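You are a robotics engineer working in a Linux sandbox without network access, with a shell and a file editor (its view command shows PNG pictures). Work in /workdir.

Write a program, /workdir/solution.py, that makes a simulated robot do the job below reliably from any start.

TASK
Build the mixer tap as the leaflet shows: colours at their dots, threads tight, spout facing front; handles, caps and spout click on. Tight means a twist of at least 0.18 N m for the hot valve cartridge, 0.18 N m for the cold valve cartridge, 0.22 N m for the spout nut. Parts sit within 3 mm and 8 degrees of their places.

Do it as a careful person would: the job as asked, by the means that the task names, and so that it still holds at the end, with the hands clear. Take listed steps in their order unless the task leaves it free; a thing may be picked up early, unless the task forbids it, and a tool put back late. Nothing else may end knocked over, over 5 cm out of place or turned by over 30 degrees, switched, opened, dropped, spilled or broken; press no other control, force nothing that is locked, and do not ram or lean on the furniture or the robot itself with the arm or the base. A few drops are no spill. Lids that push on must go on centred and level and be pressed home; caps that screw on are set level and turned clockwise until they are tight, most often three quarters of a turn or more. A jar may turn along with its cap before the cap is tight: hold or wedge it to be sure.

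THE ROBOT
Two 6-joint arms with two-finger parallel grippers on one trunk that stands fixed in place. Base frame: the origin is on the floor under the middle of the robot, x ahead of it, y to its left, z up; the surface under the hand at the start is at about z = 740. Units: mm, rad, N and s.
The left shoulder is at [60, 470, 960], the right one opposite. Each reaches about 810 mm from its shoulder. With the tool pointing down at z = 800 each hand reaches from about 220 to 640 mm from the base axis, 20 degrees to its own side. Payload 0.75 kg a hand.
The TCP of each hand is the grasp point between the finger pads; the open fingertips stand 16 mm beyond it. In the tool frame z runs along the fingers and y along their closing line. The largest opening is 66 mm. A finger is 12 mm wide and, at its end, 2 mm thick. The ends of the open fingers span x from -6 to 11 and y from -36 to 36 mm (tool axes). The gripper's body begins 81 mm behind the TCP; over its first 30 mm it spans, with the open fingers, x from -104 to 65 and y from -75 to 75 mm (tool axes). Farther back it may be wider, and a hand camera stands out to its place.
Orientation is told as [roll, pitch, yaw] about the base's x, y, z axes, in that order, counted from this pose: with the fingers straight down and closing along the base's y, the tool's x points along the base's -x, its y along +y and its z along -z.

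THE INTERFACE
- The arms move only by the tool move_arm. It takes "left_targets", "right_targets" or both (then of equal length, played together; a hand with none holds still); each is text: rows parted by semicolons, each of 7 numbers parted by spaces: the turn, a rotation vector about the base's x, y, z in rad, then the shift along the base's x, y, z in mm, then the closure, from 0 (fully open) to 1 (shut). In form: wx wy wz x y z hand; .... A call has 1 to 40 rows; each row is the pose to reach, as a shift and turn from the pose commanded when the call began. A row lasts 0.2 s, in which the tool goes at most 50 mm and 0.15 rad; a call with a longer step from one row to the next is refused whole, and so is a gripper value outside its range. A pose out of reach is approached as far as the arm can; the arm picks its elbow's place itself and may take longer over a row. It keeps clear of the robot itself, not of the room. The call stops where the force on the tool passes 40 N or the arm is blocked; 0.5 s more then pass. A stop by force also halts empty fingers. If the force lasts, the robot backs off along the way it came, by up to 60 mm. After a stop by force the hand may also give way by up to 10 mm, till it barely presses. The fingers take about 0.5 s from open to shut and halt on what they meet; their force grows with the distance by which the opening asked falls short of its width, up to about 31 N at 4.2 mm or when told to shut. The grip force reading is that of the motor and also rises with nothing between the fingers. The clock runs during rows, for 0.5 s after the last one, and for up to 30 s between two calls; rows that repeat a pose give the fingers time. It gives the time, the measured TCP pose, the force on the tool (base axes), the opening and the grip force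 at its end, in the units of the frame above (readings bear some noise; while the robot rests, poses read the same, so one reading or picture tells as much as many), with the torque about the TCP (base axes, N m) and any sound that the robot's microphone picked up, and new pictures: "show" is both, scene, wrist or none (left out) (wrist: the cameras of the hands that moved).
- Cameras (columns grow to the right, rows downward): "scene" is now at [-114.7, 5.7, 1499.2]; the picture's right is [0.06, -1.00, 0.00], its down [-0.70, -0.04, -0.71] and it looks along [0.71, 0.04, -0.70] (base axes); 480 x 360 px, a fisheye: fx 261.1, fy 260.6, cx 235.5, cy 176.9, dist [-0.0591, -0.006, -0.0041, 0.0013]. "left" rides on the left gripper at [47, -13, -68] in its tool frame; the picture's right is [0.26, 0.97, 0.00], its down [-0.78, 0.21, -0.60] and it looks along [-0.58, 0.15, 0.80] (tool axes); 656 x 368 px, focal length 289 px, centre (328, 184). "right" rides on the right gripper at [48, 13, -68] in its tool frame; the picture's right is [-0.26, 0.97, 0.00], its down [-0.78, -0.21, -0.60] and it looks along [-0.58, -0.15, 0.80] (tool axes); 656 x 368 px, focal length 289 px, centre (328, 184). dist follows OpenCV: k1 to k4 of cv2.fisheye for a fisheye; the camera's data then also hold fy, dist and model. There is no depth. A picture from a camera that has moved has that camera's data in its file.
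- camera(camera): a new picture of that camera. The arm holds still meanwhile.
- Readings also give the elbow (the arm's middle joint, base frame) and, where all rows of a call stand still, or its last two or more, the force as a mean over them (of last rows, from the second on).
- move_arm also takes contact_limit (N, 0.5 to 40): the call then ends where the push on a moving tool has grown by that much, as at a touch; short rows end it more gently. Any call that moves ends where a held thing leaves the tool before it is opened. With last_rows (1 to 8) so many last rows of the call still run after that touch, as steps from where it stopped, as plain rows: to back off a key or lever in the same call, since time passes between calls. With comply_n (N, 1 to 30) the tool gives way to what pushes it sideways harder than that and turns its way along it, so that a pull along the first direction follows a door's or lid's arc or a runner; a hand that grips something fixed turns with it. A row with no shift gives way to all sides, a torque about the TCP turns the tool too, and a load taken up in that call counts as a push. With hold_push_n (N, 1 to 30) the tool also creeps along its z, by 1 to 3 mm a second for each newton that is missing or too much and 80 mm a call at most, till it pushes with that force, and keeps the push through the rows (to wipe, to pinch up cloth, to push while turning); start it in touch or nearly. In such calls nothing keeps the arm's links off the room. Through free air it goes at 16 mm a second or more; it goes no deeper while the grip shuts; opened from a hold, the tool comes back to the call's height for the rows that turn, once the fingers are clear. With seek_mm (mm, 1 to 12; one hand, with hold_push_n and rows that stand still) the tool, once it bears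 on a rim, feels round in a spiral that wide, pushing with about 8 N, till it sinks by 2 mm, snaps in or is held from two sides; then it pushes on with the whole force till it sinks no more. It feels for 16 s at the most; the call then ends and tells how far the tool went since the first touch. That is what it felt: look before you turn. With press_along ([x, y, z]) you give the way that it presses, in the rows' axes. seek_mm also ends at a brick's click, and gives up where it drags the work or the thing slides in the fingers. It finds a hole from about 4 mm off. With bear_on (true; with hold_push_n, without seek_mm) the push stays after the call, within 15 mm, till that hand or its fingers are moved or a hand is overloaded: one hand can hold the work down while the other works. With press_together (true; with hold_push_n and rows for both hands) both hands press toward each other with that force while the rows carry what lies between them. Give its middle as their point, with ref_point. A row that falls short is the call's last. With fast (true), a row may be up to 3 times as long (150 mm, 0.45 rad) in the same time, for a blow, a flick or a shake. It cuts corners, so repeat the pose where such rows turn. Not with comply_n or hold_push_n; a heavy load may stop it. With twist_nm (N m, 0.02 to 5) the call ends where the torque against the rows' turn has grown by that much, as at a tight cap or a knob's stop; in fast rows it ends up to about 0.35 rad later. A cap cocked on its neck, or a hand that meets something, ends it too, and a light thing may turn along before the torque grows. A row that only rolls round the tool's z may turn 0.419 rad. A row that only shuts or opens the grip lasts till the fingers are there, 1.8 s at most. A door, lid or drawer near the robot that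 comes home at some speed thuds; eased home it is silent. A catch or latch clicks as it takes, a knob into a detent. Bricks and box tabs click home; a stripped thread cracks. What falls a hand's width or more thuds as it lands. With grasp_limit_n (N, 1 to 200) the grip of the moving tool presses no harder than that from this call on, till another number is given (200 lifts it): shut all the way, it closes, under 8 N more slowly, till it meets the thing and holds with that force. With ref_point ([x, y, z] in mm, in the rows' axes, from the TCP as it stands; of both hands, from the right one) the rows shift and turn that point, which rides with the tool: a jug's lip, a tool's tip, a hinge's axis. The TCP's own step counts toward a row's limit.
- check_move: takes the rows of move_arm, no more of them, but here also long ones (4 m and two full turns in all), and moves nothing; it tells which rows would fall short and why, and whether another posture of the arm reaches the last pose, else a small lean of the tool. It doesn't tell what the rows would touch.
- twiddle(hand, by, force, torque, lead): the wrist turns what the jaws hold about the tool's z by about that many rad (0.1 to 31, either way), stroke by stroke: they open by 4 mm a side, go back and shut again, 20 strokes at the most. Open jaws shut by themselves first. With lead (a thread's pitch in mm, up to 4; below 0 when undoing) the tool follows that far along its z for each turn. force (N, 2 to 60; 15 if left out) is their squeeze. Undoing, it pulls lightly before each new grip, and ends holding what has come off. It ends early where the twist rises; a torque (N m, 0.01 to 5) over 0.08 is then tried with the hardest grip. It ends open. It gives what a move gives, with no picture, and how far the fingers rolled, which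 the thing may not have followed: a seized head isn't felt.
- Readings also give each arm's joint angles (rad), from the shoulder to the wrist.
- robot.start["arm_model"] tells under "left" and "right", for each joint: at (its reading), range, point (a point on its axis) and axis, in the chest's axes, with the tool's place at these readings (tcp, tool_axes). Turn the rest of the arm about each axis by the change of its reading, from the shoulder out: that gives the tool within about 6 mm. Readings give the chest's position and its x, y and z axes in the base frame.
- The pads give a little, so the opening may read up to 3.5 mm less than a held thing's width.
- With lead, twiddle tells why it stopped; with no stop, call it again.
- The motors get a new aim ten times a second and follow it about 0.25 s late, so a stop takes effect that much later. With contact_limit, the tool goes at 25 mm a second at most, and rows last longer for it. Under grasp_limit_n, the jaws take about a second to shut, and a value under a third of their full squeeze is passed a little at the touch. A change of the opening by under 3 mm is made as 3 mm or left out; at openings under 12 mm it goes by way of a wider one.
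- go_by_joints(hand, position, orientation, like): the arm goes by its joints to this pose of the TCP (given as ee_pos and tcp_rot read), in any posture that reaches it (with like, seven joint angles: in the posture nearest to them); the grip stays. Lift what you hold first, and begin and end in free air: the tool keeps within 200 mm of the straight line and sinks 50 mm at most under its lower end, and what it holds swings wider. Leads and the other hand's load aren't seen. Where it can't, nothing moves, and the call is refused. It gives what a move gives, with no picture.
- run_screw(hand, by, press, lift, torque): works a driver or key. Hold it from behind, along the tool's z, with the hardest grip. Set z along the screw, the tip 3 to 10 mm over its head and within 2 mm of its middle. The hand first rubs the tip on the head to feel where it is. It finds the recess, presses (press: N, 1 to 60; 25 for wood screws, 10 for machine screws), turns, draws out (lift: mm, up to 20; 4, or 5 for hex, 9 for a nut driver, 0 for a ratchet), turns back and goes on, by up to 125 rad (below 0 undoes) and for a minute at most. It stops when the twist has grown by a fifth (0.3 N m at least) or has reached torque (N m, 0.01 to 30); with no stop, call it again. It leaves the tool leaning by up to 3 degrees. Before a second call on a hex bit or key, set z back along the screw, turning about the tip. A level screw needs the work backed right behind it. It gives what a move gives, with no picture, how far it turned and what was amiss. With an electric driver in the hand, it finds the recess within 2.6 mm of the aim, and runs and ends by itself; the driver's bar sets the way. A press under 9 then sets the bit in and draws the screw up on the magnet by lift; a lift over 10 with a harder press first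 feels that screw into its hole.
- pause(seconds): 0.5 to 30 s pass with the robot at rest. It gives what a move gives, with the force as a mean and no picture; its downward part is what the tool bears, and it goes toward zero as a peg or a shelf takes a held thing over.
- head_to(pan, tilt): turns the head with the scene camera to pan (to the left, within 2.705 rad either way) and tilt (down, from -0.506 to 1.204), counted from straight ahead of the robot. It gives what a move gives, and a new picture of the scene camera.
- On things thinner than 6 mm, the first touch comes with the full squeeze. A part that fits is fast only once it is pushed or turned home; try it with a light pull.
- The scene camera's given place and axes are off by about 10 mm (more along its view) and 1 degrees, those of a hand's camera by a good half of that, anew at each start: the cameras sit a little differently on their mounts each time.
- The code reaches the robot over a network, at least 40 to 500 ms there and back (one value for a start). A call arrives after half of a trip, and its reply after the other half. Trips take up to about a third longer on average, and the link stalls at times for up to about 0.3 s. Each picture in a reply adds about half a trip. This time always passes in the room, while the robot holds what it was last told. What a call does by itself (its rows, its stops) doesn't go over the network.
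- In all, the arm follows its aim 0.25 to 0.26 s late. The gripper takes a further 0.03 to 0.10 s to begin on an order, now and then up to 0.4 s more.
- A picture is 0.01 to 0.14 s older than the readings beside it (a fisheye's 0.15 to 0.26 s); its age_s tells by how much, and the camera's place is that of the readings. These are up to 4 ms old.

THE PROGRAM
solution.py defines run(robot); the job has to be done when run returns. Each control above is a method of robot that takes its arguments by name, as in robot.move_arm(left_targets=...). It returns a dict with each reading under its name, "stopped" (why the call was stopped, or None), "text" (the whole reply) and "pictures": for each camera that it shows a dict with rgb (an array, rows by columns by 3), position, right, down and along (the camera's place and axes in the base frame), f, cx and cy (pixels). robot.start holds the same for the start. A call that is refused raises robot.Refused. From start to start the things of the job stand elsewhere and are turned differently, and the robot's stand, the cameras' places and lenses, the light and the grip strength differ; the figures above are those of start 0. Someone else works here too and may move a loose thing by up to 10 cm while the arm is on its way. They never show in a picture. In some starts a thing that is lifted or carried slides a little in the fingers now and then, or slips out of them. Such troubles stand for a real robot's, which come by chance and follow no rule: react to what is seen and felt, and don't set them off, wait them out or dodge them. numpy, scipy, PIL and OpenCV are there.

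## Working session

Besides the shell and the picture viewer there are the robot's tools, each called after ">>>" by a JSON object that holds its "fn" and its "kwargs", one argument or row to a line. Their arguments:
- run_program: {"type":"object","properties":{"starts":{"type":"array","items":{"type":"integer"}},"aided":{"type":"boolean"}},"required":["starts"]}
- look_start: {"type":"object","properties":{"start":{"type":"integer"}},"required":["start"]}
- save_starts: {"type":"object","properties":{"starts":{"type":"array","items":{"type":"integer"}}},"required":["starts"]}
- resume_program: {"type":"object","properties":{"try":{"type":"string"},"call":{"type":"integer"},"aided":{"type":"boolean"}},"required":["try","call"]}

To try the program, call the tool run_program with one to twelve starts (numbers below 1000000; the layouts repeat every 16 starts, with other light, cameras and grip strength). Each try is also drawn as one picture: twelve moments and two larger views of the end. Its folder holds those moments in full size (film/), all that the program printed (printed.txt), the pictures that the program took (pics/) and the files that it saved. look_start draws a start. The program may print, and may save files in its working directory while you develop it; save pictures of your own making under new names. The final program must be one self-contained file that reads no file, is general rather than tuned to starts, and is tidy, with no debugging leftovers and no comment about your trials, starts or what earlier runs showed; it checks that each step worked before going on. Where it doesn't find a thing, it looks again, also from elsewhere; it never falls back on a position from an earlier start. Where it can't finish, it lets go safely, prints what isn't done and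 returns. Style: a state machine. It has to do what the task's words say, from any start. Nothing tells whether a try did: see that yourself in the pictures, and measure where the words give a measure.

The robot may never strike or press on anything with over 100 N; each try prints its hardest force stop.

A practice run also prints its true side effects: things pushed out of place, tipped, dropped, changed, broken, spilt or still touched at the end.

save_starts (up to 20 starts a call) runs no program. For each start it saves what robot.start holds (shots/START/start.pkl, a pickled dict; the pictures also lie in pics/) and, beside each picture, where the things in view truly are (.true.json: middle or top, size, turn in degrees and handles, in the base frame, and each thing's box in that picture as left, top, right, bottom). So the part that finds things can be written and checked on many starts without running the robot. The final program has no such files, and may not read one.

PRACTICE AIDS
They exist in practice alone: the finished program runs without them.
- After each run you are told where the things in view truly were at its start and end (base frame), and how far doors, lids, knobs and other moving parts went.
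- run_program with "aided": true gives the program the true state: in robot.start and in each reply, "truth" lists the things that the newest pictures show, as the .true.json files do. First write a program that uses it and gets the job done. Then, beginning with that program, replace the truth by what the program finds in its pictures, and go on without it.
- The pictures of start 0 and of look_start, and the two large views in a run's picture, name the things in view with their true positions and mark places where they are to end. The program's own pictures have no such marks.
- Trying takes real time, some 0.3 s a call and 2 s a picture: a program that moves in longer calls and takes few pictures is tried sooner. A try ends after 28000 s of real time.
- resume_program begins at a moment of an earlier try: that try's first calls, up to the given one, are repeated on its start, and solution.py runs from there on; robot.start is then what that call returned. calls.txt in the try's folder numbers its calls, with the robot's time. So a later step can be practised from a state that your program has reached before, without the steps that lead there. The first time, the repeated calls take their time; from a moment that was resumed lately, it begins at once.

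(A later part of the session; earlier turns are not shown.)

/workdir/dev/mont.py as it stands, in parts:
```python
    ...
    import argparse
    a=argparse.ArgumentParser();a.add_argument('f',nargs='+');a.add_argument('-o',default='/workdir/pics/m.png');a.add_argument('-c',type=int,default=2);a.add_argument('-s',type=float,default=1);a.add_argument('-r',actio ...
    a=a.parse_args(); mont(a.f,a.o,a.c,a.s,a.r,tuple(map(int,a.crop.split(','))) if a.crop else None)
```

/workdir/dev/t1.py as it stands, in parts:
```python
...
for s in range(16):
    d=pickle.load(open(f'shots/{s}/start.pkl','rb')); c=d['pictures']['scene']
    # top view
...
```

View /workdir/pics/m.png

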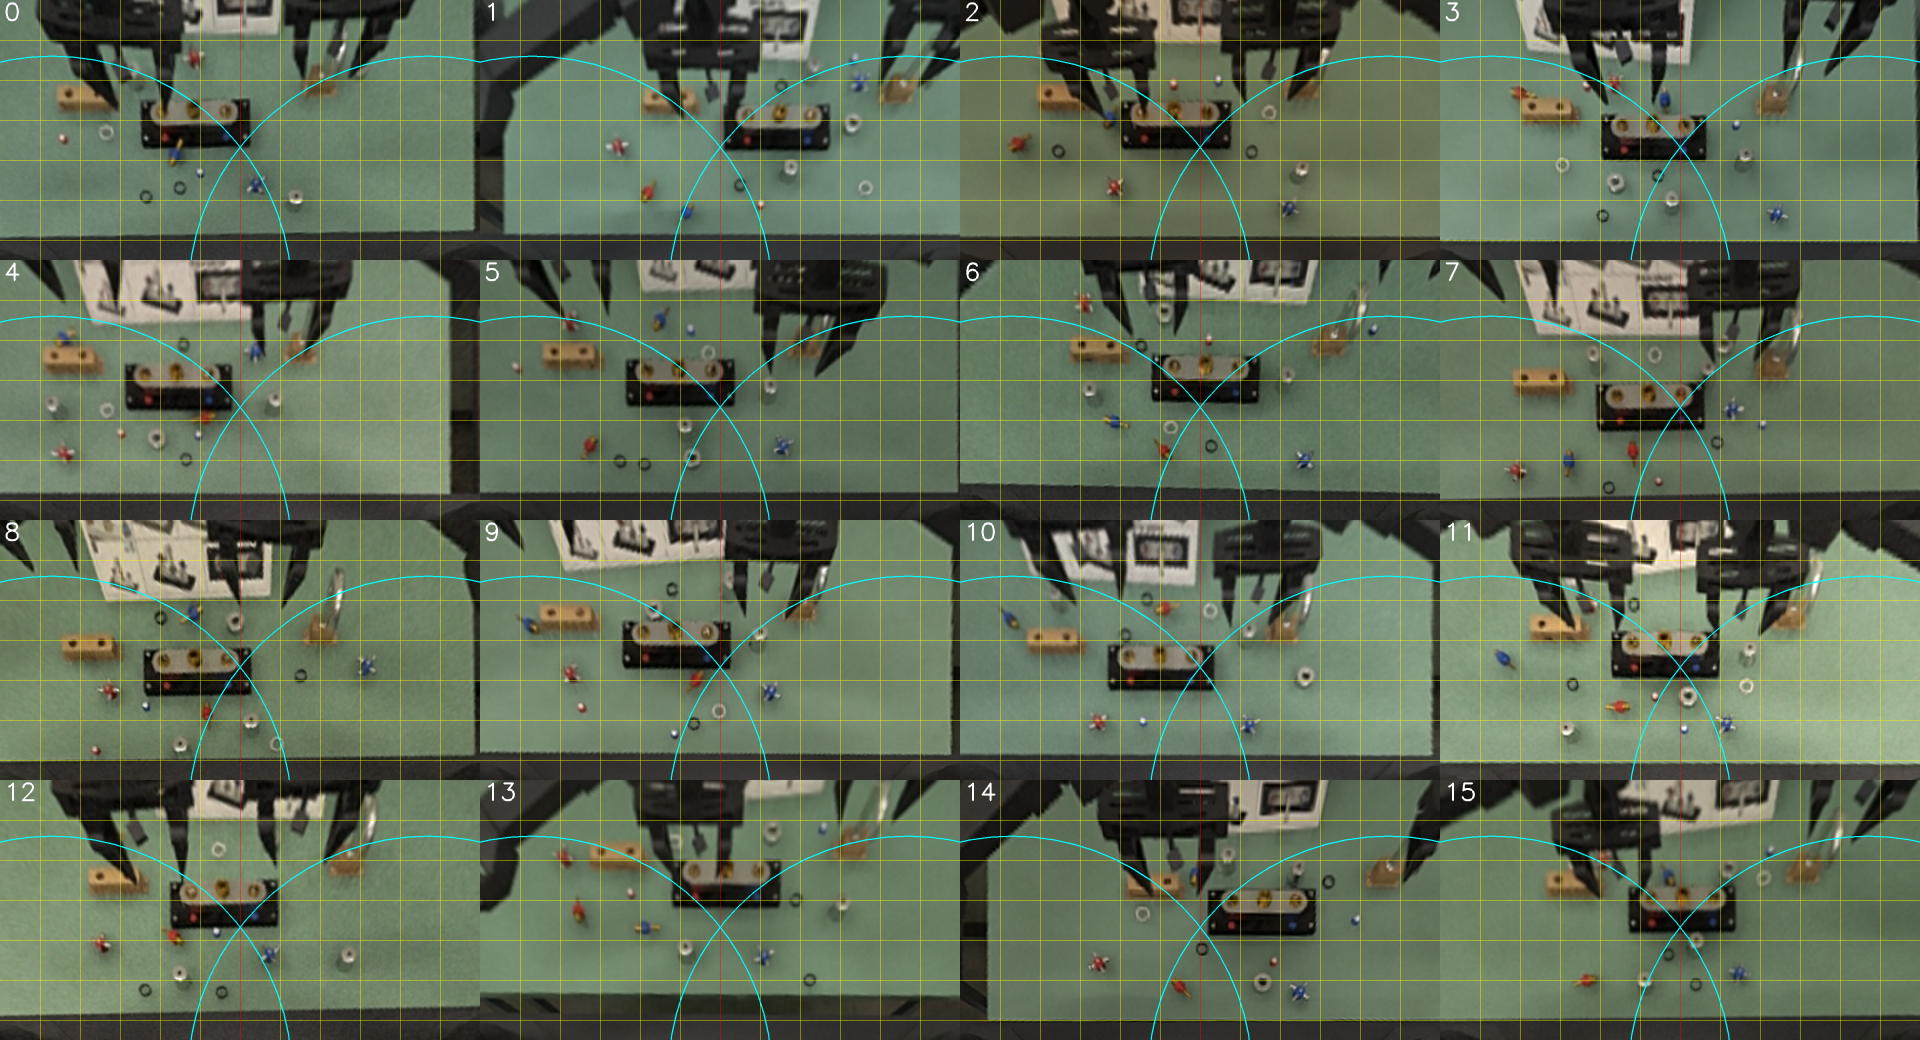

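```bash
cd /workdir; cat > dev/kin.py <<'E'
import numpy as np
from scipy.spatial.transform import Rotation as Rot
R0=np.diag([-1.,1.,-1.])
def rx(a): c,s=np.cos(a),np.sin(a); return np.array([[1,0,0],[0,c,-s],[0,s,c]])
def ry(a): c,s=np.cos(a),np.sin(a); return np.array([[c,0,s],[0,1,0],[-s,0,c]])
def rz(a): c,s=np.cos(a),np.sin(a); return np.array([[c,-s,0],[s,c,0],[0,0,1]])
def rpy2R(r): return rz(r[2])@ry(r[1])@rx(r[0])@R0
def R2rpy(R): return Rot.from_matrix(R@R0).as_euler('xyz')
def ori(psi,lean=0): return rz(psi)@ry(-lean)@R0
UP=305.94;A0=np.arctan2(60,300);FORE=300.;TOOL=199.7
def fk(q,sg):
    # q: six angles, left-arm signs; sg=+1 left, -1 right
    q1,q2,q4,q5,q6,q7=q
    Rb=rz(-sg*q1); a=q2+A0; b=a+q4+B0
    W=np.array([60,470*sg,960.])+Rb@np.array([UP*np.sin(a)+FORE*np.sin(b),0,UP*np.cos(a)+FORE*np.cos(b)])
    R=Rb@ry(b)@rz(-sg*q5)@ry(q6)@rz(-sg*q7)
    return W+TOOL*R[:,2],R
B0=-A0
if __name__=='__main__':
    import pickle
    for s in range(4):
        d=pickle.load(open(f'/workdir/shots/{s}/start.pkl','rb'))
        for side,sg in(('left',1),('right',-1)):
            m=d['arm_model'][side]; q=np.delete(m['at'],2); P=np.array(m['point'])
            p,R=fk(q,sg)
            print(side,np.round(p-[0,0,960]-m['tcp'],2),np.abs(R.T-m['tool_axes']).max().round(4),np.linalg.norm(P[3]-P[1]).round(2),np.linalg.norm(P[5]-P[3]).round(2),np.linalg.norm(P[5]-m['tcp']).round(2), np.round(p-d[side+'_ee_pos'],2))
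E
python3 dev/kin.py
```

```text
left [ 0.13 -0.38 -0.02] 0.0008 305.9 299.99 199.72 [ 0.03 -0.38 -0.02]
right [ 0.16  0.36 -0.07] 0.0009 305.8 300.02 199.71 [0.16 0.36 0.03]
left [ 0.15 -0.38 -0.18] 0.0008 305.88 300.02 199.82 [ 0.25 -0.38 -0.08]
right [0.27 0.27 0.07] 0.0009 305.86 299.91 199.71 [0.37 0.27 0.17]
left [ 0.14 -0.3  -0.14] 0.0009 305.86 300.09 199.71 [ 0.14 -0.3  -0.14]
right [ 0.2   0.38 -0.04] 0.0009 305.82 300.05 199.81 [0.1  0.38 0.06]
left [ 0.09 -0.35 -0.19] 0.0008 305.83 299.94 199.71 [ 0.19 -0.45 -0.19]
right [ 0.24  0.24 -0.04] 0.0008 305.81 300.02 199.72 [ 0.34  0.04 -0.14]
```

```bash
cd /workdir; cat > dev/kin.py <<'E'
import numpy as np
from scipy.spatial.transform import Rotation as Rot
R0=np.diag([-1.,1.,-1.])
def rx(a): c,s=np.cos(a),np.sin(a); return np.array([[1,0,0],[0,c,-s],[0,s,c]])
def ry(a): c,s=np.cos(a),np.sin(a); return np.array([[c,0,s],[0,1,0],[-s,0,c]])
def rz(a): c,s=np.cos(a),np.sin(a); return np.array([[c,-s,0],[s,c,0],[0,0,1]])
def rpy2R(r): return rz(r[2])@ry(r[1])@rx(r[0])@R0
def R2rpy(R): return Rot.from_matrix(R@R0).as_euler('xyz')
def ori(psi,lean=0): return rz(psi)@ry(-lean)@R0
UP=305.85;A0=0.1962;FORE=300.;TOOL=199.73;B0=-A0-0.0008
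SG={'left':1,'right':-1}
def fk(q,sg):
    q1,q2,q4,q5,q6,q7=q
    Rb=rz(-sg*q1); a=q2+A0; b=q2+q4
    W=np.array([60,470*sg,960.])+Rb@np.array([UP*np.sin(a)+FORE*np.sin(b),0,UP*np.cos(a)+FORE*np.cos(b)])
    R=Rb@ry(b)@rz(-sg*q5)@ry(q6)@rz(-sg*q7)
    return W+TOOL*R[:,2],R
def ik(p,R,sg):
    W=np.asarray(p)-TOOL*R[:,2]-np.array([60,470*sg,960.])
    az=np.arctan2(W[1],W[0]); r=np.hypot(W[0],W[1]); D=np.hypot(r,W[2])
    if D>UP+FORE-0.05: return None
    el=np.arctan2(r,W[2])
    a=el-np.arccos((UP**2+D**2-FORE**2)/(2*UP*D)); b=el+np.arccos((FORE**2+D**2-UP**2)/(2*FORE*D))
    M=(rz(az)@ry(b)).T@R
    q6=np.arccos(np.clip(M[2,2],-1,1)); q5=np.arctan2(M[1,2],M[0,2]); q7=np.arctan2(M[2,1],-M[2,0])
    return np.array([-sg*az,a-A0,b-a+A0,-sg*q5,q6,-sg*q7])
def jac(q,sg):
    p,R=fk(q,sg); J=np.zeros((6,6))
    for i in range(6):
        d=np.zeros(6); d[i]=1e-5; p2,R2=fk(q+d,sg)
        J[:3,i]=(p2-p)/1e-5; J[3:,i]=Rot.from_matrix(R2@R.T).as_rotvec()/1e-5
    return J
E
cat > dev/t2.py <<'E'
from kin import *
import kin,pickle
from scipy.optimize import least_squares
D=[]
for s in range(16):
    d=pickle.load(open(f'/workdir/shots/{s}/start.pkl','rb'))
    for side,sg in SG.items():
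        m=d['arm_model'][side]; D.append((np.delete(m['at'],2),sg,np.array(m['tcp'])+[0,0,960],np.array(m['tool_axes']).T))
def res(x):
    kin.UP,kin.A0,kin.FORE,kin.TOOL=x
    return np.concatenate([np.r_[fk(q,sg)[0]-p,300*(fk(q,sg)[1]-R).ravel()] for q,sg,p,R in D])
r=least_squares(res,[UP,A0,FORE,TOOL]);print(r.x,np.abs(r.fun).max())
q,sg,p,R=D[1];print(q,ik(p,R,sg),fk(q,sg)[1]-R)
E
cd dev; python3 t2.py
```

```text
[3.05843114e+02 1.95974298e-01 3.00045588e+02 1.99731849e+02] 0.28578873683504435
[8.95000e-01 2.33870e-01 1.27758e+00 8.70000e-04 1.63834e+00 8.92910e-01] [8.95111562e-01 2.33503044e-01 1.27805318e+00 1.33614009e-04
 1.63770651e+00 8.93723461e-01] [[ 1.91853080e-05 -7.62109684e-04 -9.04785059e-04]
 [-7.28135331e-04 -1.93913043e-05  4.73704536e-05]
 [ 8.17326524e-04  5.98361063e-05  3.39749782e-05]]
```

```bash
cd /workdir; sed -i 's/^UP=.*/UP=305.84;A0=0.19597;FORE=300.04;TOOL=199.73/' dev/kin.py; cat > dev/base1.py <<'E'
import pickle, time
CAMT={'left':(np.array([47,-13,-68.]),np.array([[0.26,0.97,0],[-0.78,0.21,-0.6],[-0.58,0.15,0.8]])),
      'right':(np.array([48,13,-68.]),np.array([[-0.26,0.97,0],[-0.78,-0.21,-0.6],[-0.58,-0.15,0.8]]))}
LOG=[]
def dump():
    pickle.dump(LOG,open('log.pkl','wb'))
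def rv(R): return Rot.from_matrix(R).as_rotvec()
def rm(w): return Rot.from_rotvec(w).as_matrix()
class Arm:
    def __init__(s,robot,side):
        s.r=robot; s.side=side; s.sg=SG[side]; s.take(robot.start); s.cp=s.p.copy(); s.cR=s.R.copy(); s.grip=0.0
    def take(s,d):
        s.d=d; s.p=np.array(d[s.side+'_ee_pos'],float); s.R=rpy2R(d[s.side+'_tcp_rot']); s.w=d[s.side+'_width']; s.f=np.array(d[s.side+'_wrist_force']); s.q=np.delete(d[s.side+'_joint angles'],2); s.t=np.array(d[s.side+'_torque'])
    def path(s,poses,show='none',tag='',**kw):
        rows=[np.r_[rv(R@s.cR.T),p-s.cp,g] for p,R,g in poses]
        d=s.r.move_arm(**{s.side+'_targets':';'.join(' '.join('%.5f'%v for v in r) for r in rows)},show=show,**kw)
        s.cp=poses[-1][0].copy(); s.cR=poses[-1][1].copy(); s.grip=poses[-1][2]; s.take(d)
        LOG.append(dict(side=s.side,tag=tag,cp=s.cp,cR=s.cR,grip=s.grip,d=d))
        if d['stopped']: print('STOP',tag,d['stopped'])
        return d
    def line(s,p=None,R=None,grip=None,step=40,astep=0.14,extra=0,p0=None,R0_=None):
        p0=s.cp if p0 is None else p0; Ra=s.cR if R0_ is None else R0_
        p=p0 if p is None else np.array(p,float); R=Ra if R is None else R
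        g=s.grip if grip is None else grip
        dp=p-p0; w=rv(R@Ra.T)
        n=max(1,int(np.ceil(max(np.linalg.norm(dp)/step,np.linalg.norm(w)/astep))))
        P=[(p0+dp*i/n,rm(w*i/n)@Ra,g) for i in range(1,n+1)]
        return P+[P[-1]]*extra
    def go(s,p=None,R=None,grip=None,step=40,astep=0.14,extra=0,**kw):
        return s.path(s.line(p,R,grip,step,astep,extra),**kw)
    def ok(s,p,R,rmax=595):
        q=ik(p,R,s.sg)
        if q is None: return False
        W=np.asarray(p)-TOOL*R[:,2]-[60,470*s.sg,960]
        return np.linalg.norm(W)<rmax and q[1]<1.2 and abs(q[5])<3 and q[4]<2.15 and abs(q[3])<2.5
    def view(s,t,psi,lean,dist,uv=(328,100)):
        R=ori(psi,lean); c,A=CAMT[s.side]
        r=A[2]+A[0]*(uv[0]-328)/289.4+A[1]*(uv[1]-184)/289.4; r/=np.linalg.norm(r)
        return np.array(t)-R@(c+r*dist),R
    def radial(s,t): return np.arctan2(t[1]-470*s.sg,t[0]-60)
    def hop(s,p,R,zs=880,**kw):
        z=max(zs,p[2],s.cp[2]); a=np.r_[s.cp[:2],z]; b=np.r_[p[:2],z]
        if not s.ok(a,s.cR): a=s.cp
        if not s.ok(b,R): b=np.array(p)
        P=s.line(a)+s.line(b,R,p0=a)+s.line(p,R,p0=b,R0_=R,extra=2)
        while len(P)>40: s.path(P[:30]); P=P[30:]
        return s.path(P,**kw)
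E
cat dev/kin.py dev/base1.py - > solution.py <<'E'
def run(robot):
    L=Arm(robot,'left'); R=Arm(robot,'right')
    R.go([330,-380,1000],ori(0.2))
    D=np.radians
    def shoot(A,t,dpsi,lean,dist,tag,uv=(328,100)):
        p,Rm=A.view(t,A.radial(t)+D(dpsi),D(lean),dist,uv)
        if not A.ok(p,Rm) or p[2]<795 or (p[0]>640 and abs(p[1]-170)<300): print('skip',tag,dpsi,lean,dist,p); return
        A.hop(p,Rm,show='wrist',tag=tag,zs=850 if A is L else 960)
    L.go([300,400,1000])
    b=[515,155,765]
    for dp,le,di in [(0,0,330),(30,0,280),(35,10,220),(-30,0,250),(-55,0,230),(0,30,220),(35,35,200),(-40,35,200),(0,10,150),(35,20,150),(-45,20,150),(60,10,200)]:
        shoot(L,b,dp,le,di,'body')
    for y in (235,75):
        for dp,le,di in [(0,10,135),(35,30,150),(-40,30,150)]:
            shoot(L,[515,y,765],dp,le,di,'port')
    shoot(L,[515,155,770],30,35,150,'side',(328,200))
    shoot(L,[515,235,770],30,35,150,'side',(328,200))
    for tag,t in [('shroud',[427,458,759]),('handle',[316,438,755]),('cap',[373,299,746]),('ring',[432,334,743]),('nut',[353,205,750]),('seal',[309,134,743]),('cart',[610,436,753]),('block',[550,420,760])]:
        for dp,le,di,uv in [(0,0,135,(328,100)),(40,-15,145,(328,100)),(-40,25,170,(328,110)),(10,25,190,(328,220))]:
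            shoot(L,t,dp,le,di,tag,uv)
    L.hop(np.array([330,380,1000.]),ori(-0.2))
    for dp,le,di,uv in [(0,0,330,(328,120)),(-60,10,300,(328,130)),(60,10,300,(328,130)),(50,35,280,(328,184))]:
        p,Rm=R.view([530,-160,830],R.radial([530,-160])+D(dp),D(le),di,uv)
        if R.ok(p,Rm): R.hop(p,Rm,zs=960,show='wrist',tag='spout')
    R.hop(np.array([330,-380,1000.]),ori(0.2))
    dump()
E

```

```text
(no output)
```

>>> {"fn": "run_program", "kwargs": {
  "starts": [4],
  "aided": true
}}

```text
start 4: the program ran to its end; ended at 152 s after 49 calls; force stops 0; side effects: none; picture: runs/004_start4/film.png
truly, at the start (base frame, mm): valve seal middle [309.0, 134.0, 743.0], turned 67.0 degrees; chrome shroud middle [427.0, 458.0, 759.0], turned 64.0 degrees; valve seal middle [604.0, 140.0, 743.0], turned -167.0 degrees; chrome shroud middle [441.0, -91.0, 759.0], turned 30.0 degrees; nylon gland ring middle [432.0, 334.0, 743.0], turned -37.0 degrees; spout nut middle [353.0, 205.0, 750.0], turned -152.0 degrees; swan neck spout middle [539.0, -160.0, 835.0], turned -90.0 degrees; hot valve cartridge middle [406.0, 89.0, 753.0], turned 13.0 degrees; cold valve cartridge middle [610.0, 436.0, 753.0], turned 131.0 degrees; hot cross handle middle [316.0, 438.0, 755.0], turned 5.0 degrees; cold cross handle middle [574.0, -44.0, 755.0], turned 0.0 degrees; hot index cap middle [373.0, 299.0, 746.0], turned -135.0 degrees; cold index cap middle [369.0, 101.0, 746.0], turned 8.0 degrees
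truly, at the end (base frame, mm): chrome shroud middle [427.0, 458.0, 759.0], turned 64.0 degrees; valve seal middle [604.0, 140.0, 743.0], turned -167.0 degrees; chrome shroud middle [441.0, -91.0, 759.0], turned 30.0 degrees; nylon gland ring middle [432.0, 334.0, 743.0], turned -37.0 degrees; spout nut middle [353.0, 205.0, 750.0], turned -152.0 degrees; swan neck spout middle [539.0, -160.0, 835.0], turned -90.0 degrees; hot valve cartridge middle [406.0, 89.0, 753.0], turned 13.0 degrees; cold valve cartridge middle [610.0, 436.0, 753.0], turned 131.0 degrees; hot cross handle middle [316.0, 438.0, 755.0], turned 5.0 degrees; cold cross handle middle [574.0, -44.0, 755.0], turned 0.0 degrees
skip side 30 35 150 [449.43571365 149.13484928 781.81751803]
skip side 30 35 150 [450.73210659 220.76225035 781.81751803]
skip shroud 10 25 190 [328.73162358 423.55528888 787.23510337]
skip handle 10 25 190 [214.99112501 412.6954727  783.23510337]
skip cap 10 25 190 [269.7510595  312.51917947 774.23510337]
skip ring 10 25 190 [327.88917792 331.98787355 771.23510337]
skip nut 10 25 190 [255.7458101  242.21202057 778.23510337]
skip seal 10 25 190 [220.95327794 189.5957432  771.23510337]
skip cart 40 -15 145 [621.98291054 445.58444397 819.08142608]
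skip cart 10 25 190 [510.77248975 404.42448517 781.23510337]
skip block 10 25 190 [449.59057768 392.41268703 788.23510337]
```

```bash
cd /workdir; ls runs/004_start4; cat > dev/lg.py <<'E'
import pickle,numpy as np,cv2,glob,sys
def load(run):
    f=glob.glob(f'/workdir/runs/{int(run):03d}_*/log.pkl')[0]
    return pickle.load(open(f,'rb'))
def pics(L,tag=None):
    out=[]
    for i,e in enumerate(L):
        for c,p in (e['d'].get('pictures') or {}).items():
            if tag is None or e['tag'] in tag.split(','): out.append((i,e,c,p))
    return out
def sheet(ims,cols=3,scale=1.0,labels=None,rot=False,out='/workdir/pics/m.png'):
    ims=[cv2.resize(np.ascontiguousarray(i[::-1,::-1] if rot else i),None,fx=scale,fy=scale,interpolation=cv2.INTER_CUBIC if scale>1 else cv2.INTER_AREA) for i in ims]
    h=max(i.shape[0] for i in ims);w=max(i.shape[1] for i in ims)
    W=np.zeros((h*((len(ims)+cols-1)//cols),w*cols,3),np.uint8)
    for k,i in enumerate(ims):
        if i.ndim==2: i=np.repeat(i[...,None],3,2)
        if labels: cv2.putText(i,str(labels[k]),(4,16),0,.5,(255,255,0),1)
        W[(k//cols)*h:(k//cols)*h+i.shape[0],(k%cols)*w:(k%cols)*w+i.shape[1]]=i
    cv2.imwrite(out,W[...,::-1])
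if __name__=='__main__':
    import argparse
    a=argparse.ArgumentParser();a.add_argument('run');a.add_argument('-t');a.add_argument('-i');a.add_argument('-c',type=int,default=3);a.add_argument('-s',type=float,default=1);a.add_argument('--crop');a.add_argument('-r',action='store_true');a.add_argument('-g',type=float,default=1)
    a=a.parse_args();P=pics(load(a.run),a.t)
    if a.i: P=[p for p in P if p[0] in list(map(int,a.i.split(',')))]
    x0,y0,x1,y1=map(int,a.crop.split(',')) if a.crop else (0,0,999,999)
    sheet([(255*(p[3]['rgb'][y0:y1,x0:x1]/255.)**a.g).astype(np.uint8) for p in P],a.c,a.s,[f"{p[0]} {p[1]['tag']} {p[2][0]}" for p in P],a.r)
E
python3 dev/lg.py 4 -t body,port -s 0.9
```

```text
calls.txt
film
film.png
log.pkl
pics
printed.txt
solution.py
```

View /workdir/pics/m.png

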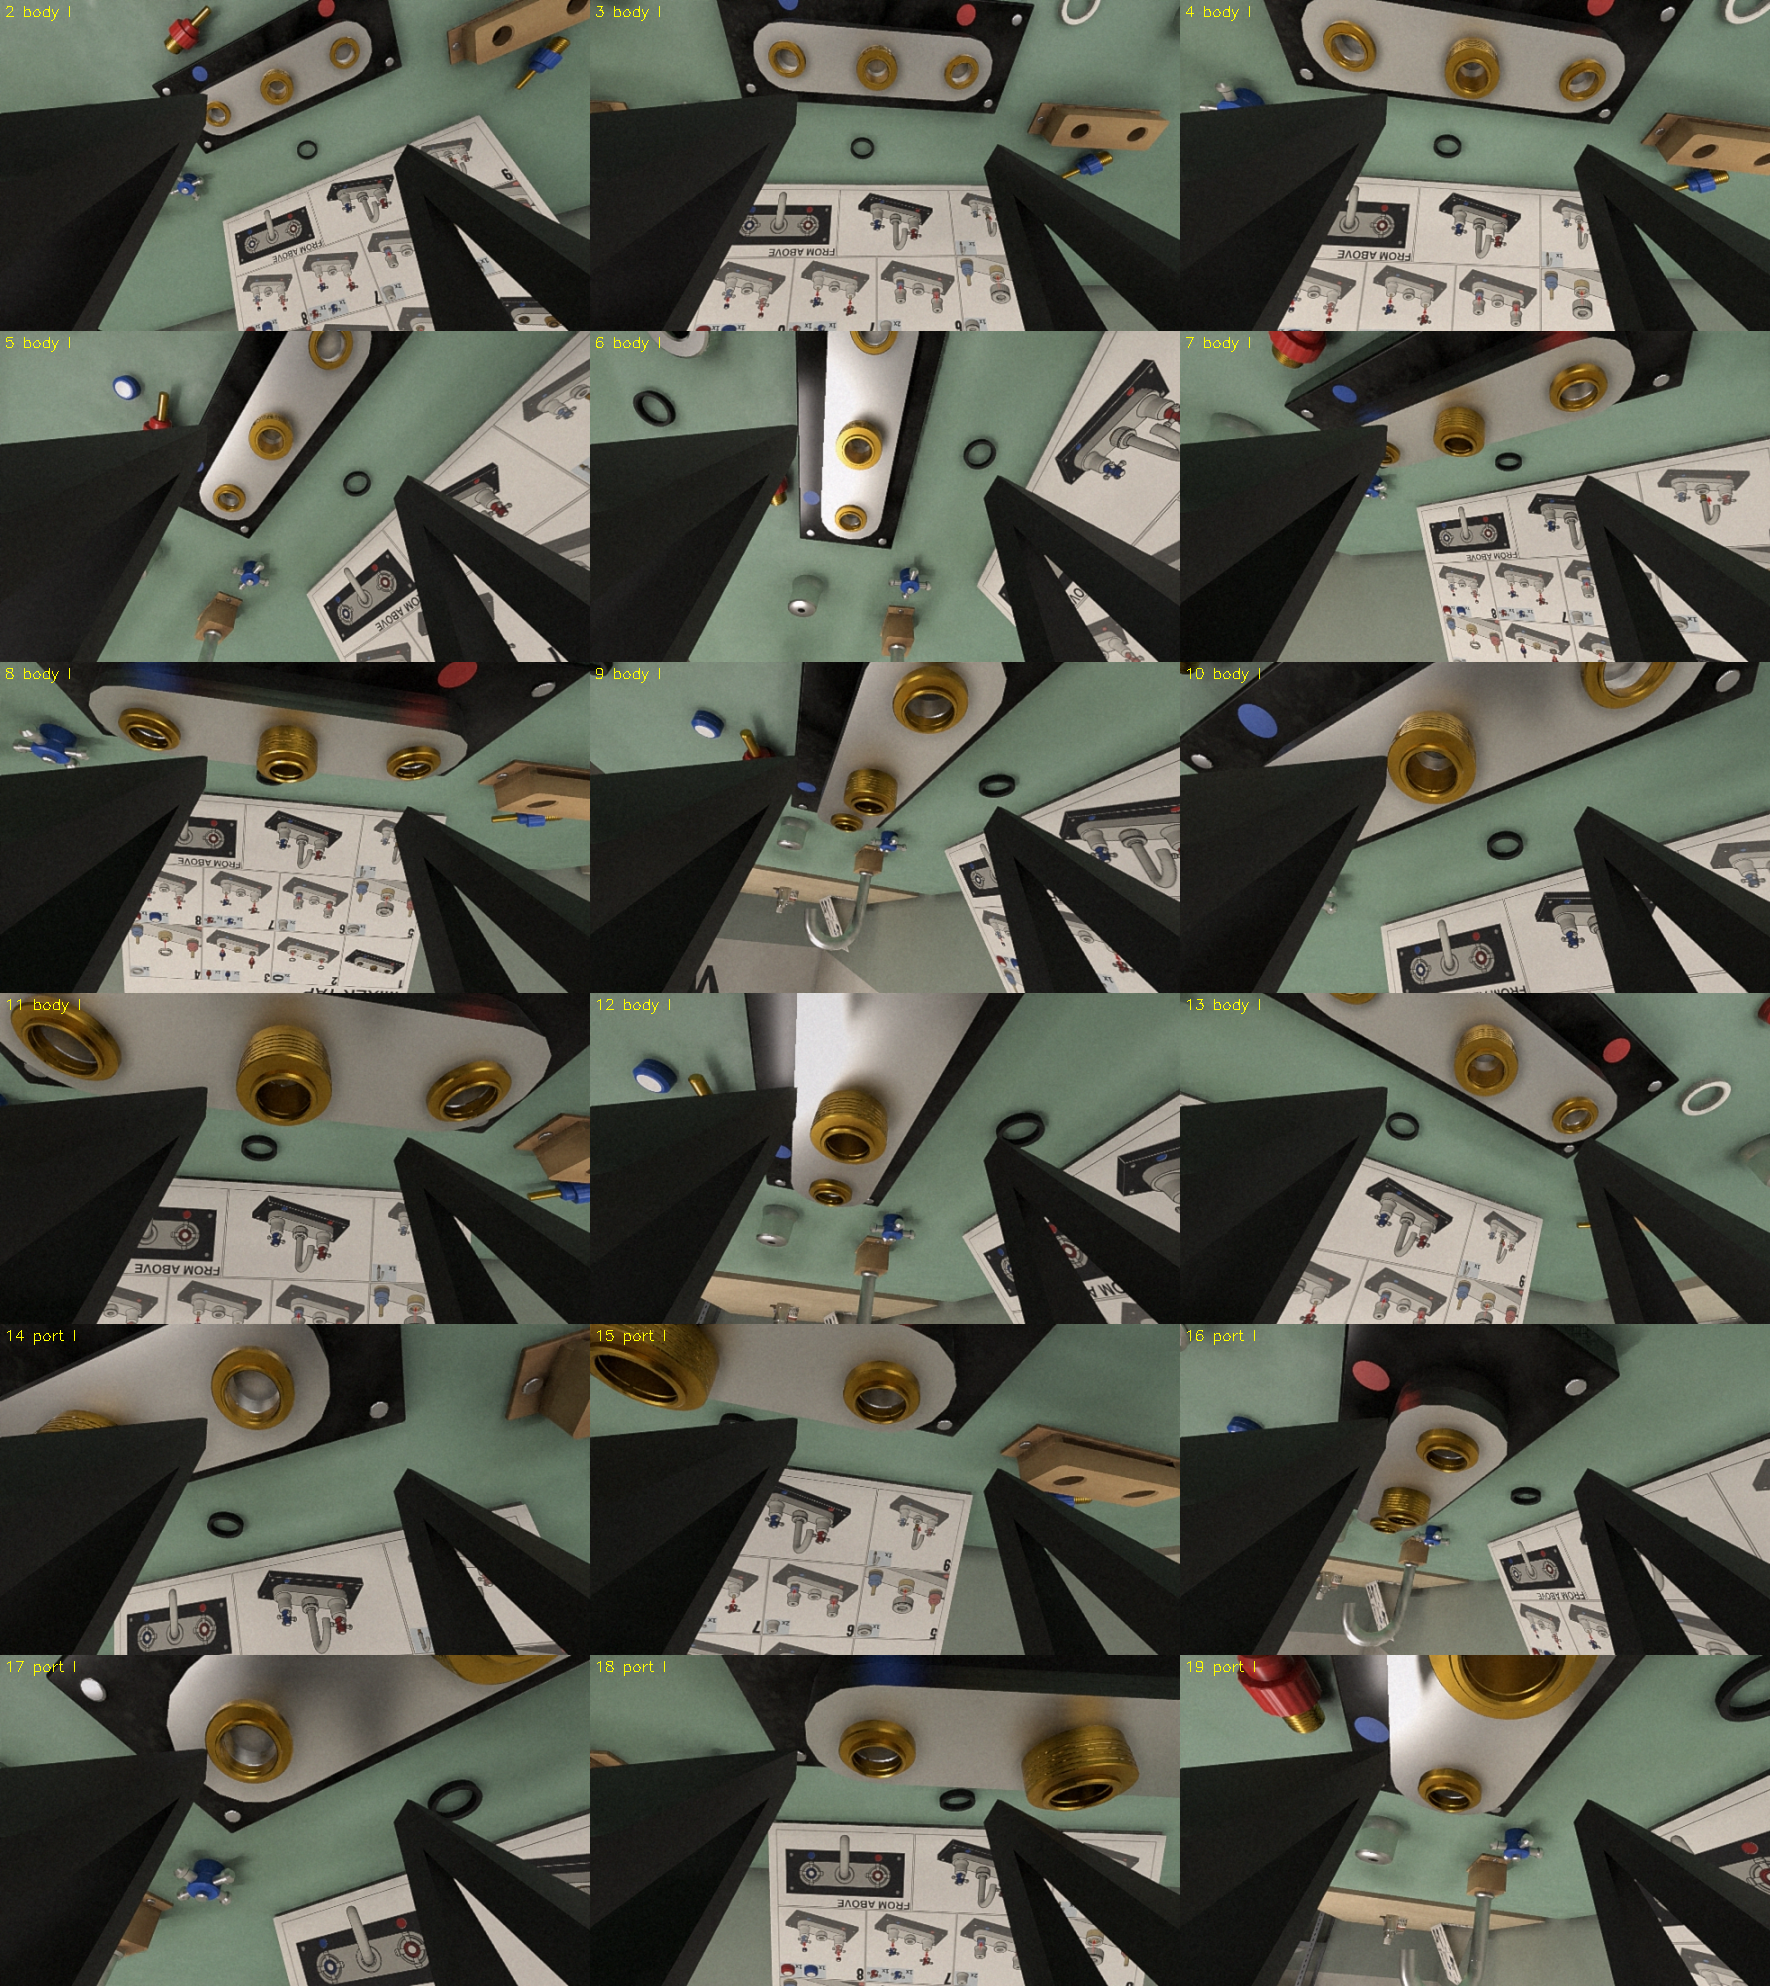

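```bash
cd /workdir; python3 dev/lg.py 4 -t shroud,handle,cap,ring,nut,seal,cart,block --crop 218,10,438,200 -s 1.4 -c 6 -r -g 0.8; cp pics/m.png pics/m1.png;  python3 dev/lg.py 4 -t spout -c 2 -r -s 1.2
```

```text
(no output)
```

View /workdir/pics/m1.png

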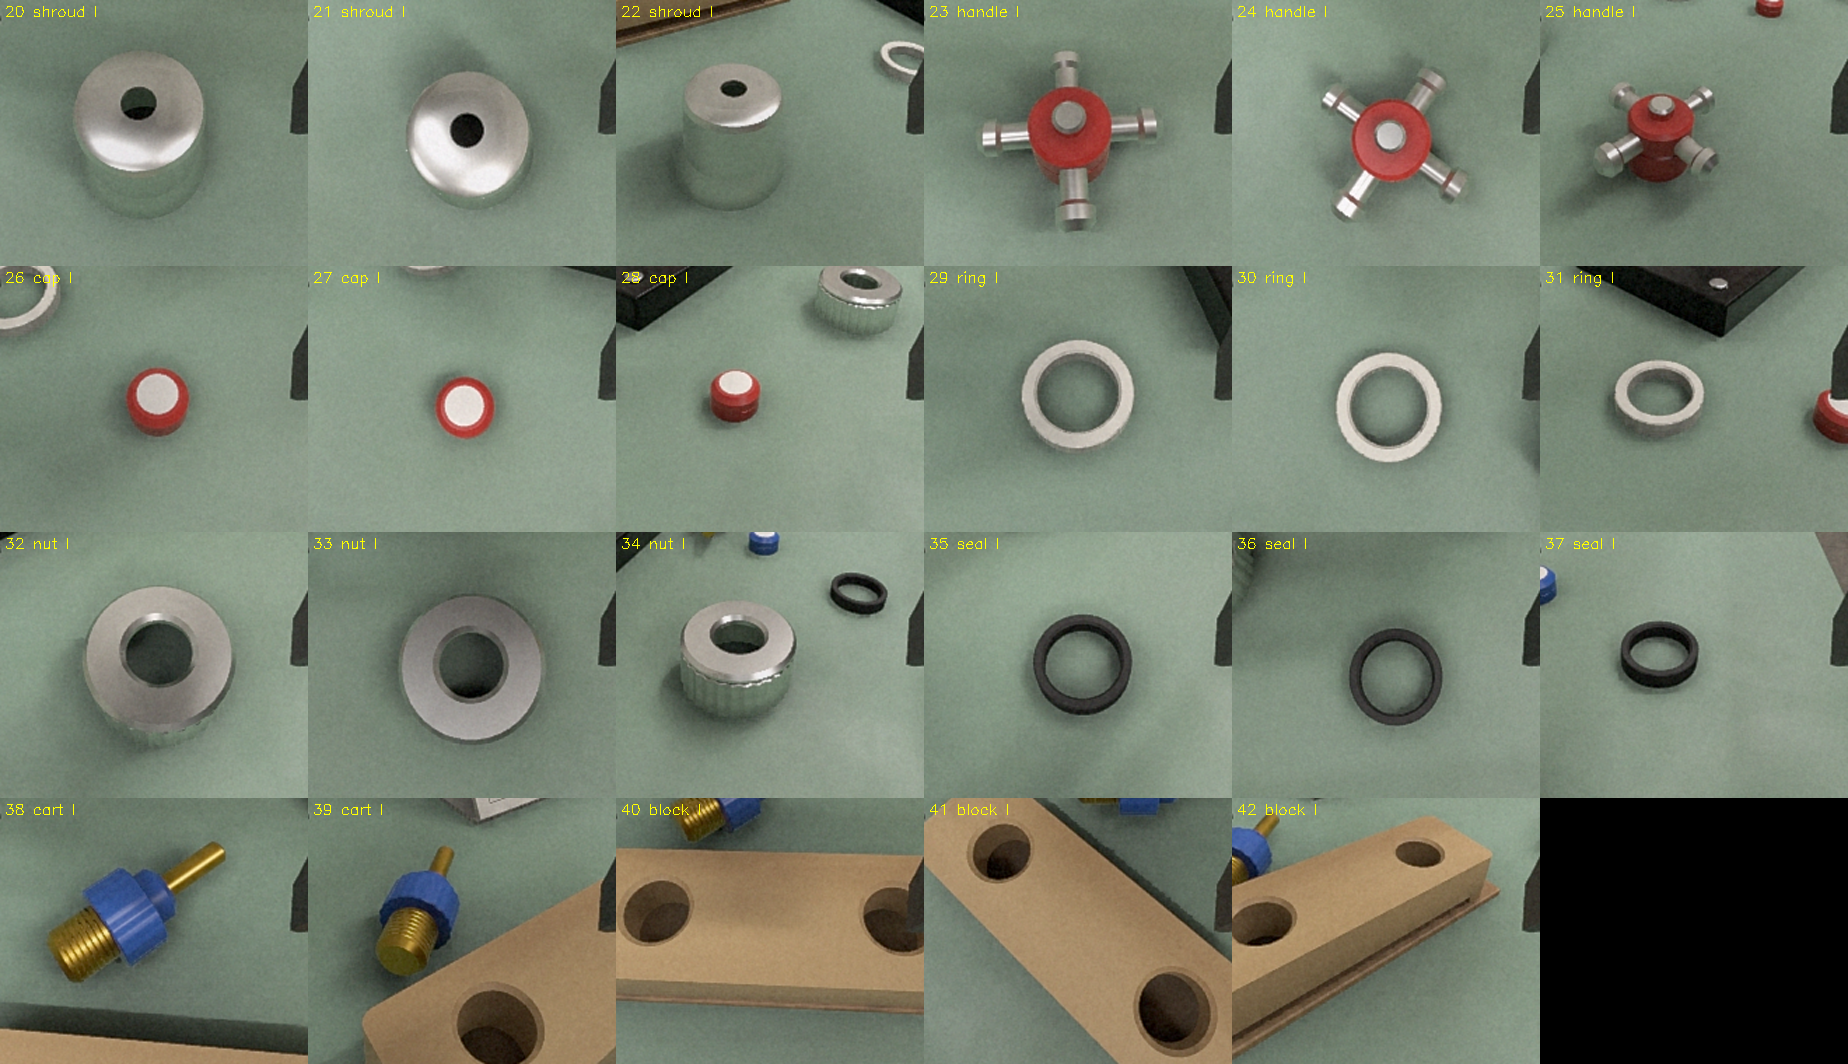

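View /workdir/pics/m.png

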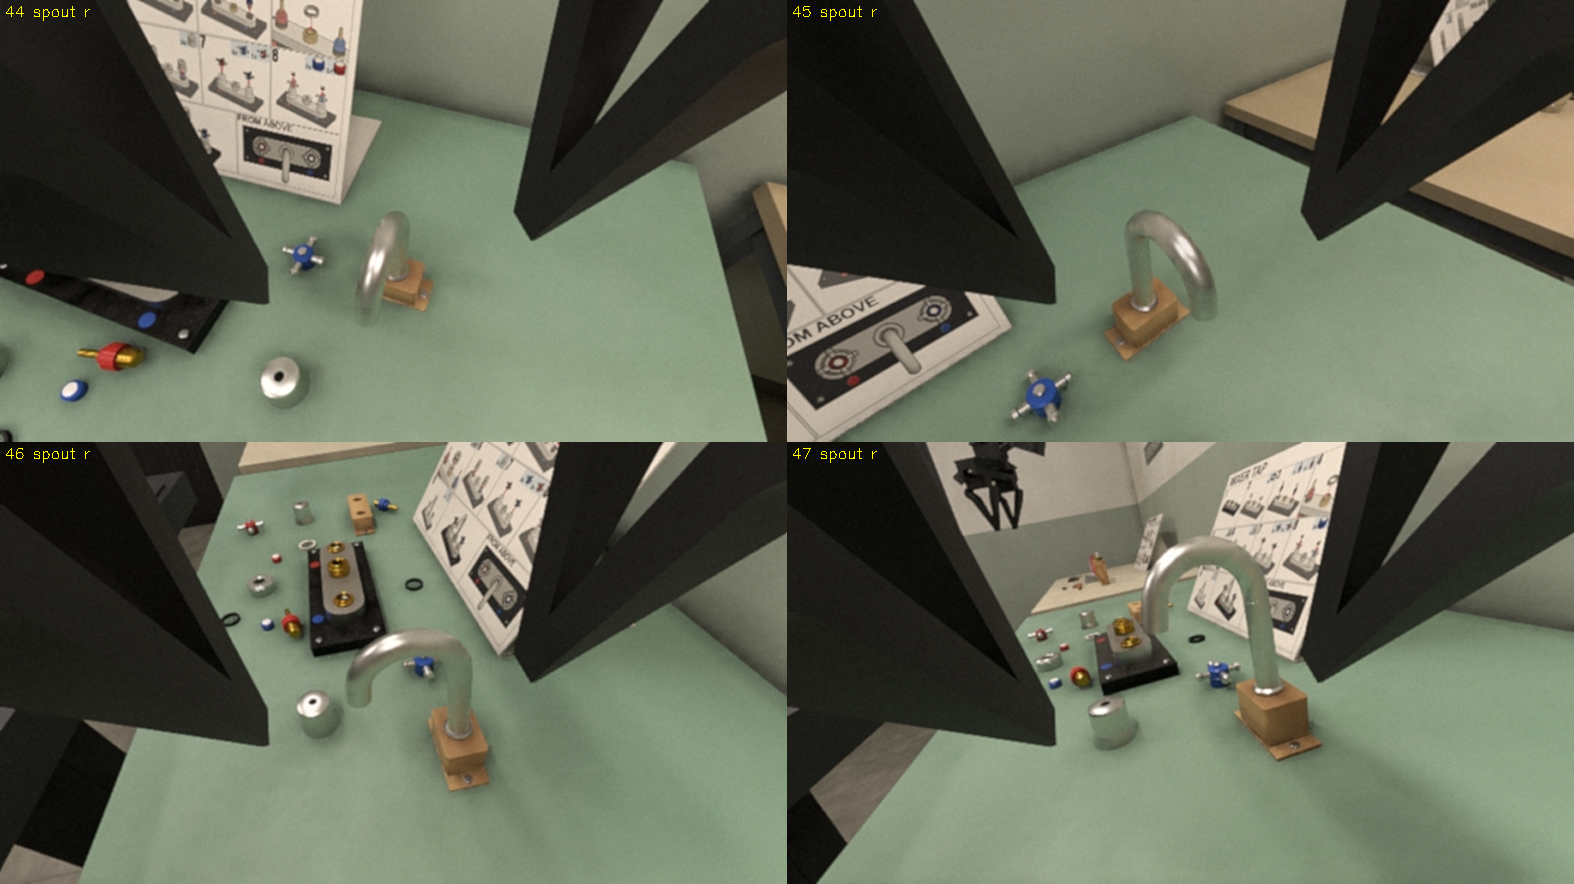

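```bash
cd /workdir/dev; cat > t3.py <<'E'
from lg import *
for s in range(16):
    d=pickle.load(open(f'/workdir/shots/{s}/start.pkl','rb'))
    o=[]
    for c in('left','right','scene'):
        a=d['pictures'][c]['rgb'].astype(float); m=(a[...,1]>a[...,0]*1.05)&(a[...,1]>a[...,2]*1.03)&(a[...,1]>50)
        g=cv2.GaussianBlur(a,(0,0),2); 
        med=np.median(a[m],0); o.append(f"{c} {med} {np.round(med/med[1],2)} n={np.median(np.abs(a-g)[m])*1.48:.1f}")
    print(s,*o)
L=load(4)
def cr(i,x,y,w=75,h=55): 
    return list(L[i]['d']['pictures'].values())[0]['rgb'][max(0,y-h):max(0,y-h)+2*h,x-w:x+w]
sheet([cr(14,281,70),cr(15,324,76),cr(16,297,140),cr(11,315,92),cr(18,545,125),cr(10,280,110)],3,4,rot=True)
E
python3 t3.py
```

```text
0 left [100. 122. 107.] [0.82 1.   0.88] n=1.3 right [108. 130. 108.] [0.83 1.   0.83] n=1.4 scene [106. 122. 105.] [0.87 1.   0.86] n=2.3
1 left [110. 133. 114.] [0.83 1.   0.86] n=1.6 right [130. 161. 141.] [0.81 1.   0.88] n=0.9 scene [111. 130. 116.] [0.85 1.   0.89] n=1.3
2 left [109. 127. 102.] [0.86 1.   0.8 ] n=0.9 right [105. 121.  94.] [0.87 1.   0.78] n=2.1 scene [103. 113.  86.] [0.91 1.   0.76] n=1.1
3 left [132. 151. 127.] [0.87 1.   0.84] n=0.9 right [106. 125. 106.] [0.85 1.   0.85] n=1.8 scene [104. 124. 106.] [0.84 1.   0.85] n=1.3
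4 left [114. 133. 113.] [0.86 1.   0.85] n=2.7 right [146. 164. 135.] [0.89 1.   0.82] n=1.6 scene [116. 134. 111.] [0.87 1.   0.83] n=2.6
5 left [ 96. 111.  88.] [0.86 1.   0.79] n=0.8 right [ 94. 109.  88.] [0.86 1.   0.81] n=1.3 scene [ 92. 108.  90.] [0.85 1.   0.83] n=1.5
6 left [115. 131. 105.] [0.88 1.   0.8 ] n=1.8 right [ 93. 108.  87.] [0.86 1.   0.81] n=0.9 scene [ 98. 113.  94.] [0.87 1.   0.83] n=2.5
7 left [108. 127. 104.] [0.85 1.   0.82] n=1.2 right [113. 126.  98.] [0.9  1.   0.78] n=1.8 scene [100. 115.  93.] [0.87 1.   0.81] n=1.8
8 left [121. 135. 105.] [0.9  1.   0.78] n=1.5 right [118. 137. 106.] [0.86 1.   0.77] n=2.0 scene [107. 125.  96.] [0.86 1.   0.77] n=2.9
9 left [107. 122.  98.] [0.88 1.   0.8 ] n=2.6 right [107. 123. 101.] [0.87 1.   0.82] n=1.1 scene [112. 130. 106.] [0.86 1.   0.82] n=1.3
10 left [104. 124. 107.] [0.84 1.   0.86] n=2.0 right [106. 130. 113.] [0.82 1.   0.87] n=1.2 scene [112. 129. 112.] [0.87 1.   0.87] n=2.1
11 left [135. 163. 137.] [0.83 1.   0.84] n=2.7 right [137. 156. 125.] [0.88 1.   0.8 ] n=1.4 scene [137. 158. 128.] [0.87 1.   0.81] n=2.8
12 left [116. 136. 108.] [0.85 1.   0.79] n=2.4 right [111. 131. 105.] [0.85 1.   0.8 ] n=1.5 scene [112. 131. 102.] [0.85 1.   0.78] n=3.1
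13 left [106. 127. 102.] [0.83 1.   0.8 ] n=0.8 right [101. 119.  95.] [0.85 1.   0.8 ] n=0.9 scene [106. 124. 100.] [0.85 1.   0.81] n=1.4
14 left [118. 135. 110.] [0.87 1.   0.81] n=1.6 right [111. 129. 103.] [0.86 1.   0.8 ] n=0.8 scene [ 97. 112.  91.] [0.87 1.   0.81] n=1.3
15 left [112. 122.  92.] [0.92 1.   0.75] n=1.1 right [104. 123.  95.] [0.85 1.   0.77] n=1.0 scene [100. 116.  92.] [0.86 1.   0.79] n=1.7
```

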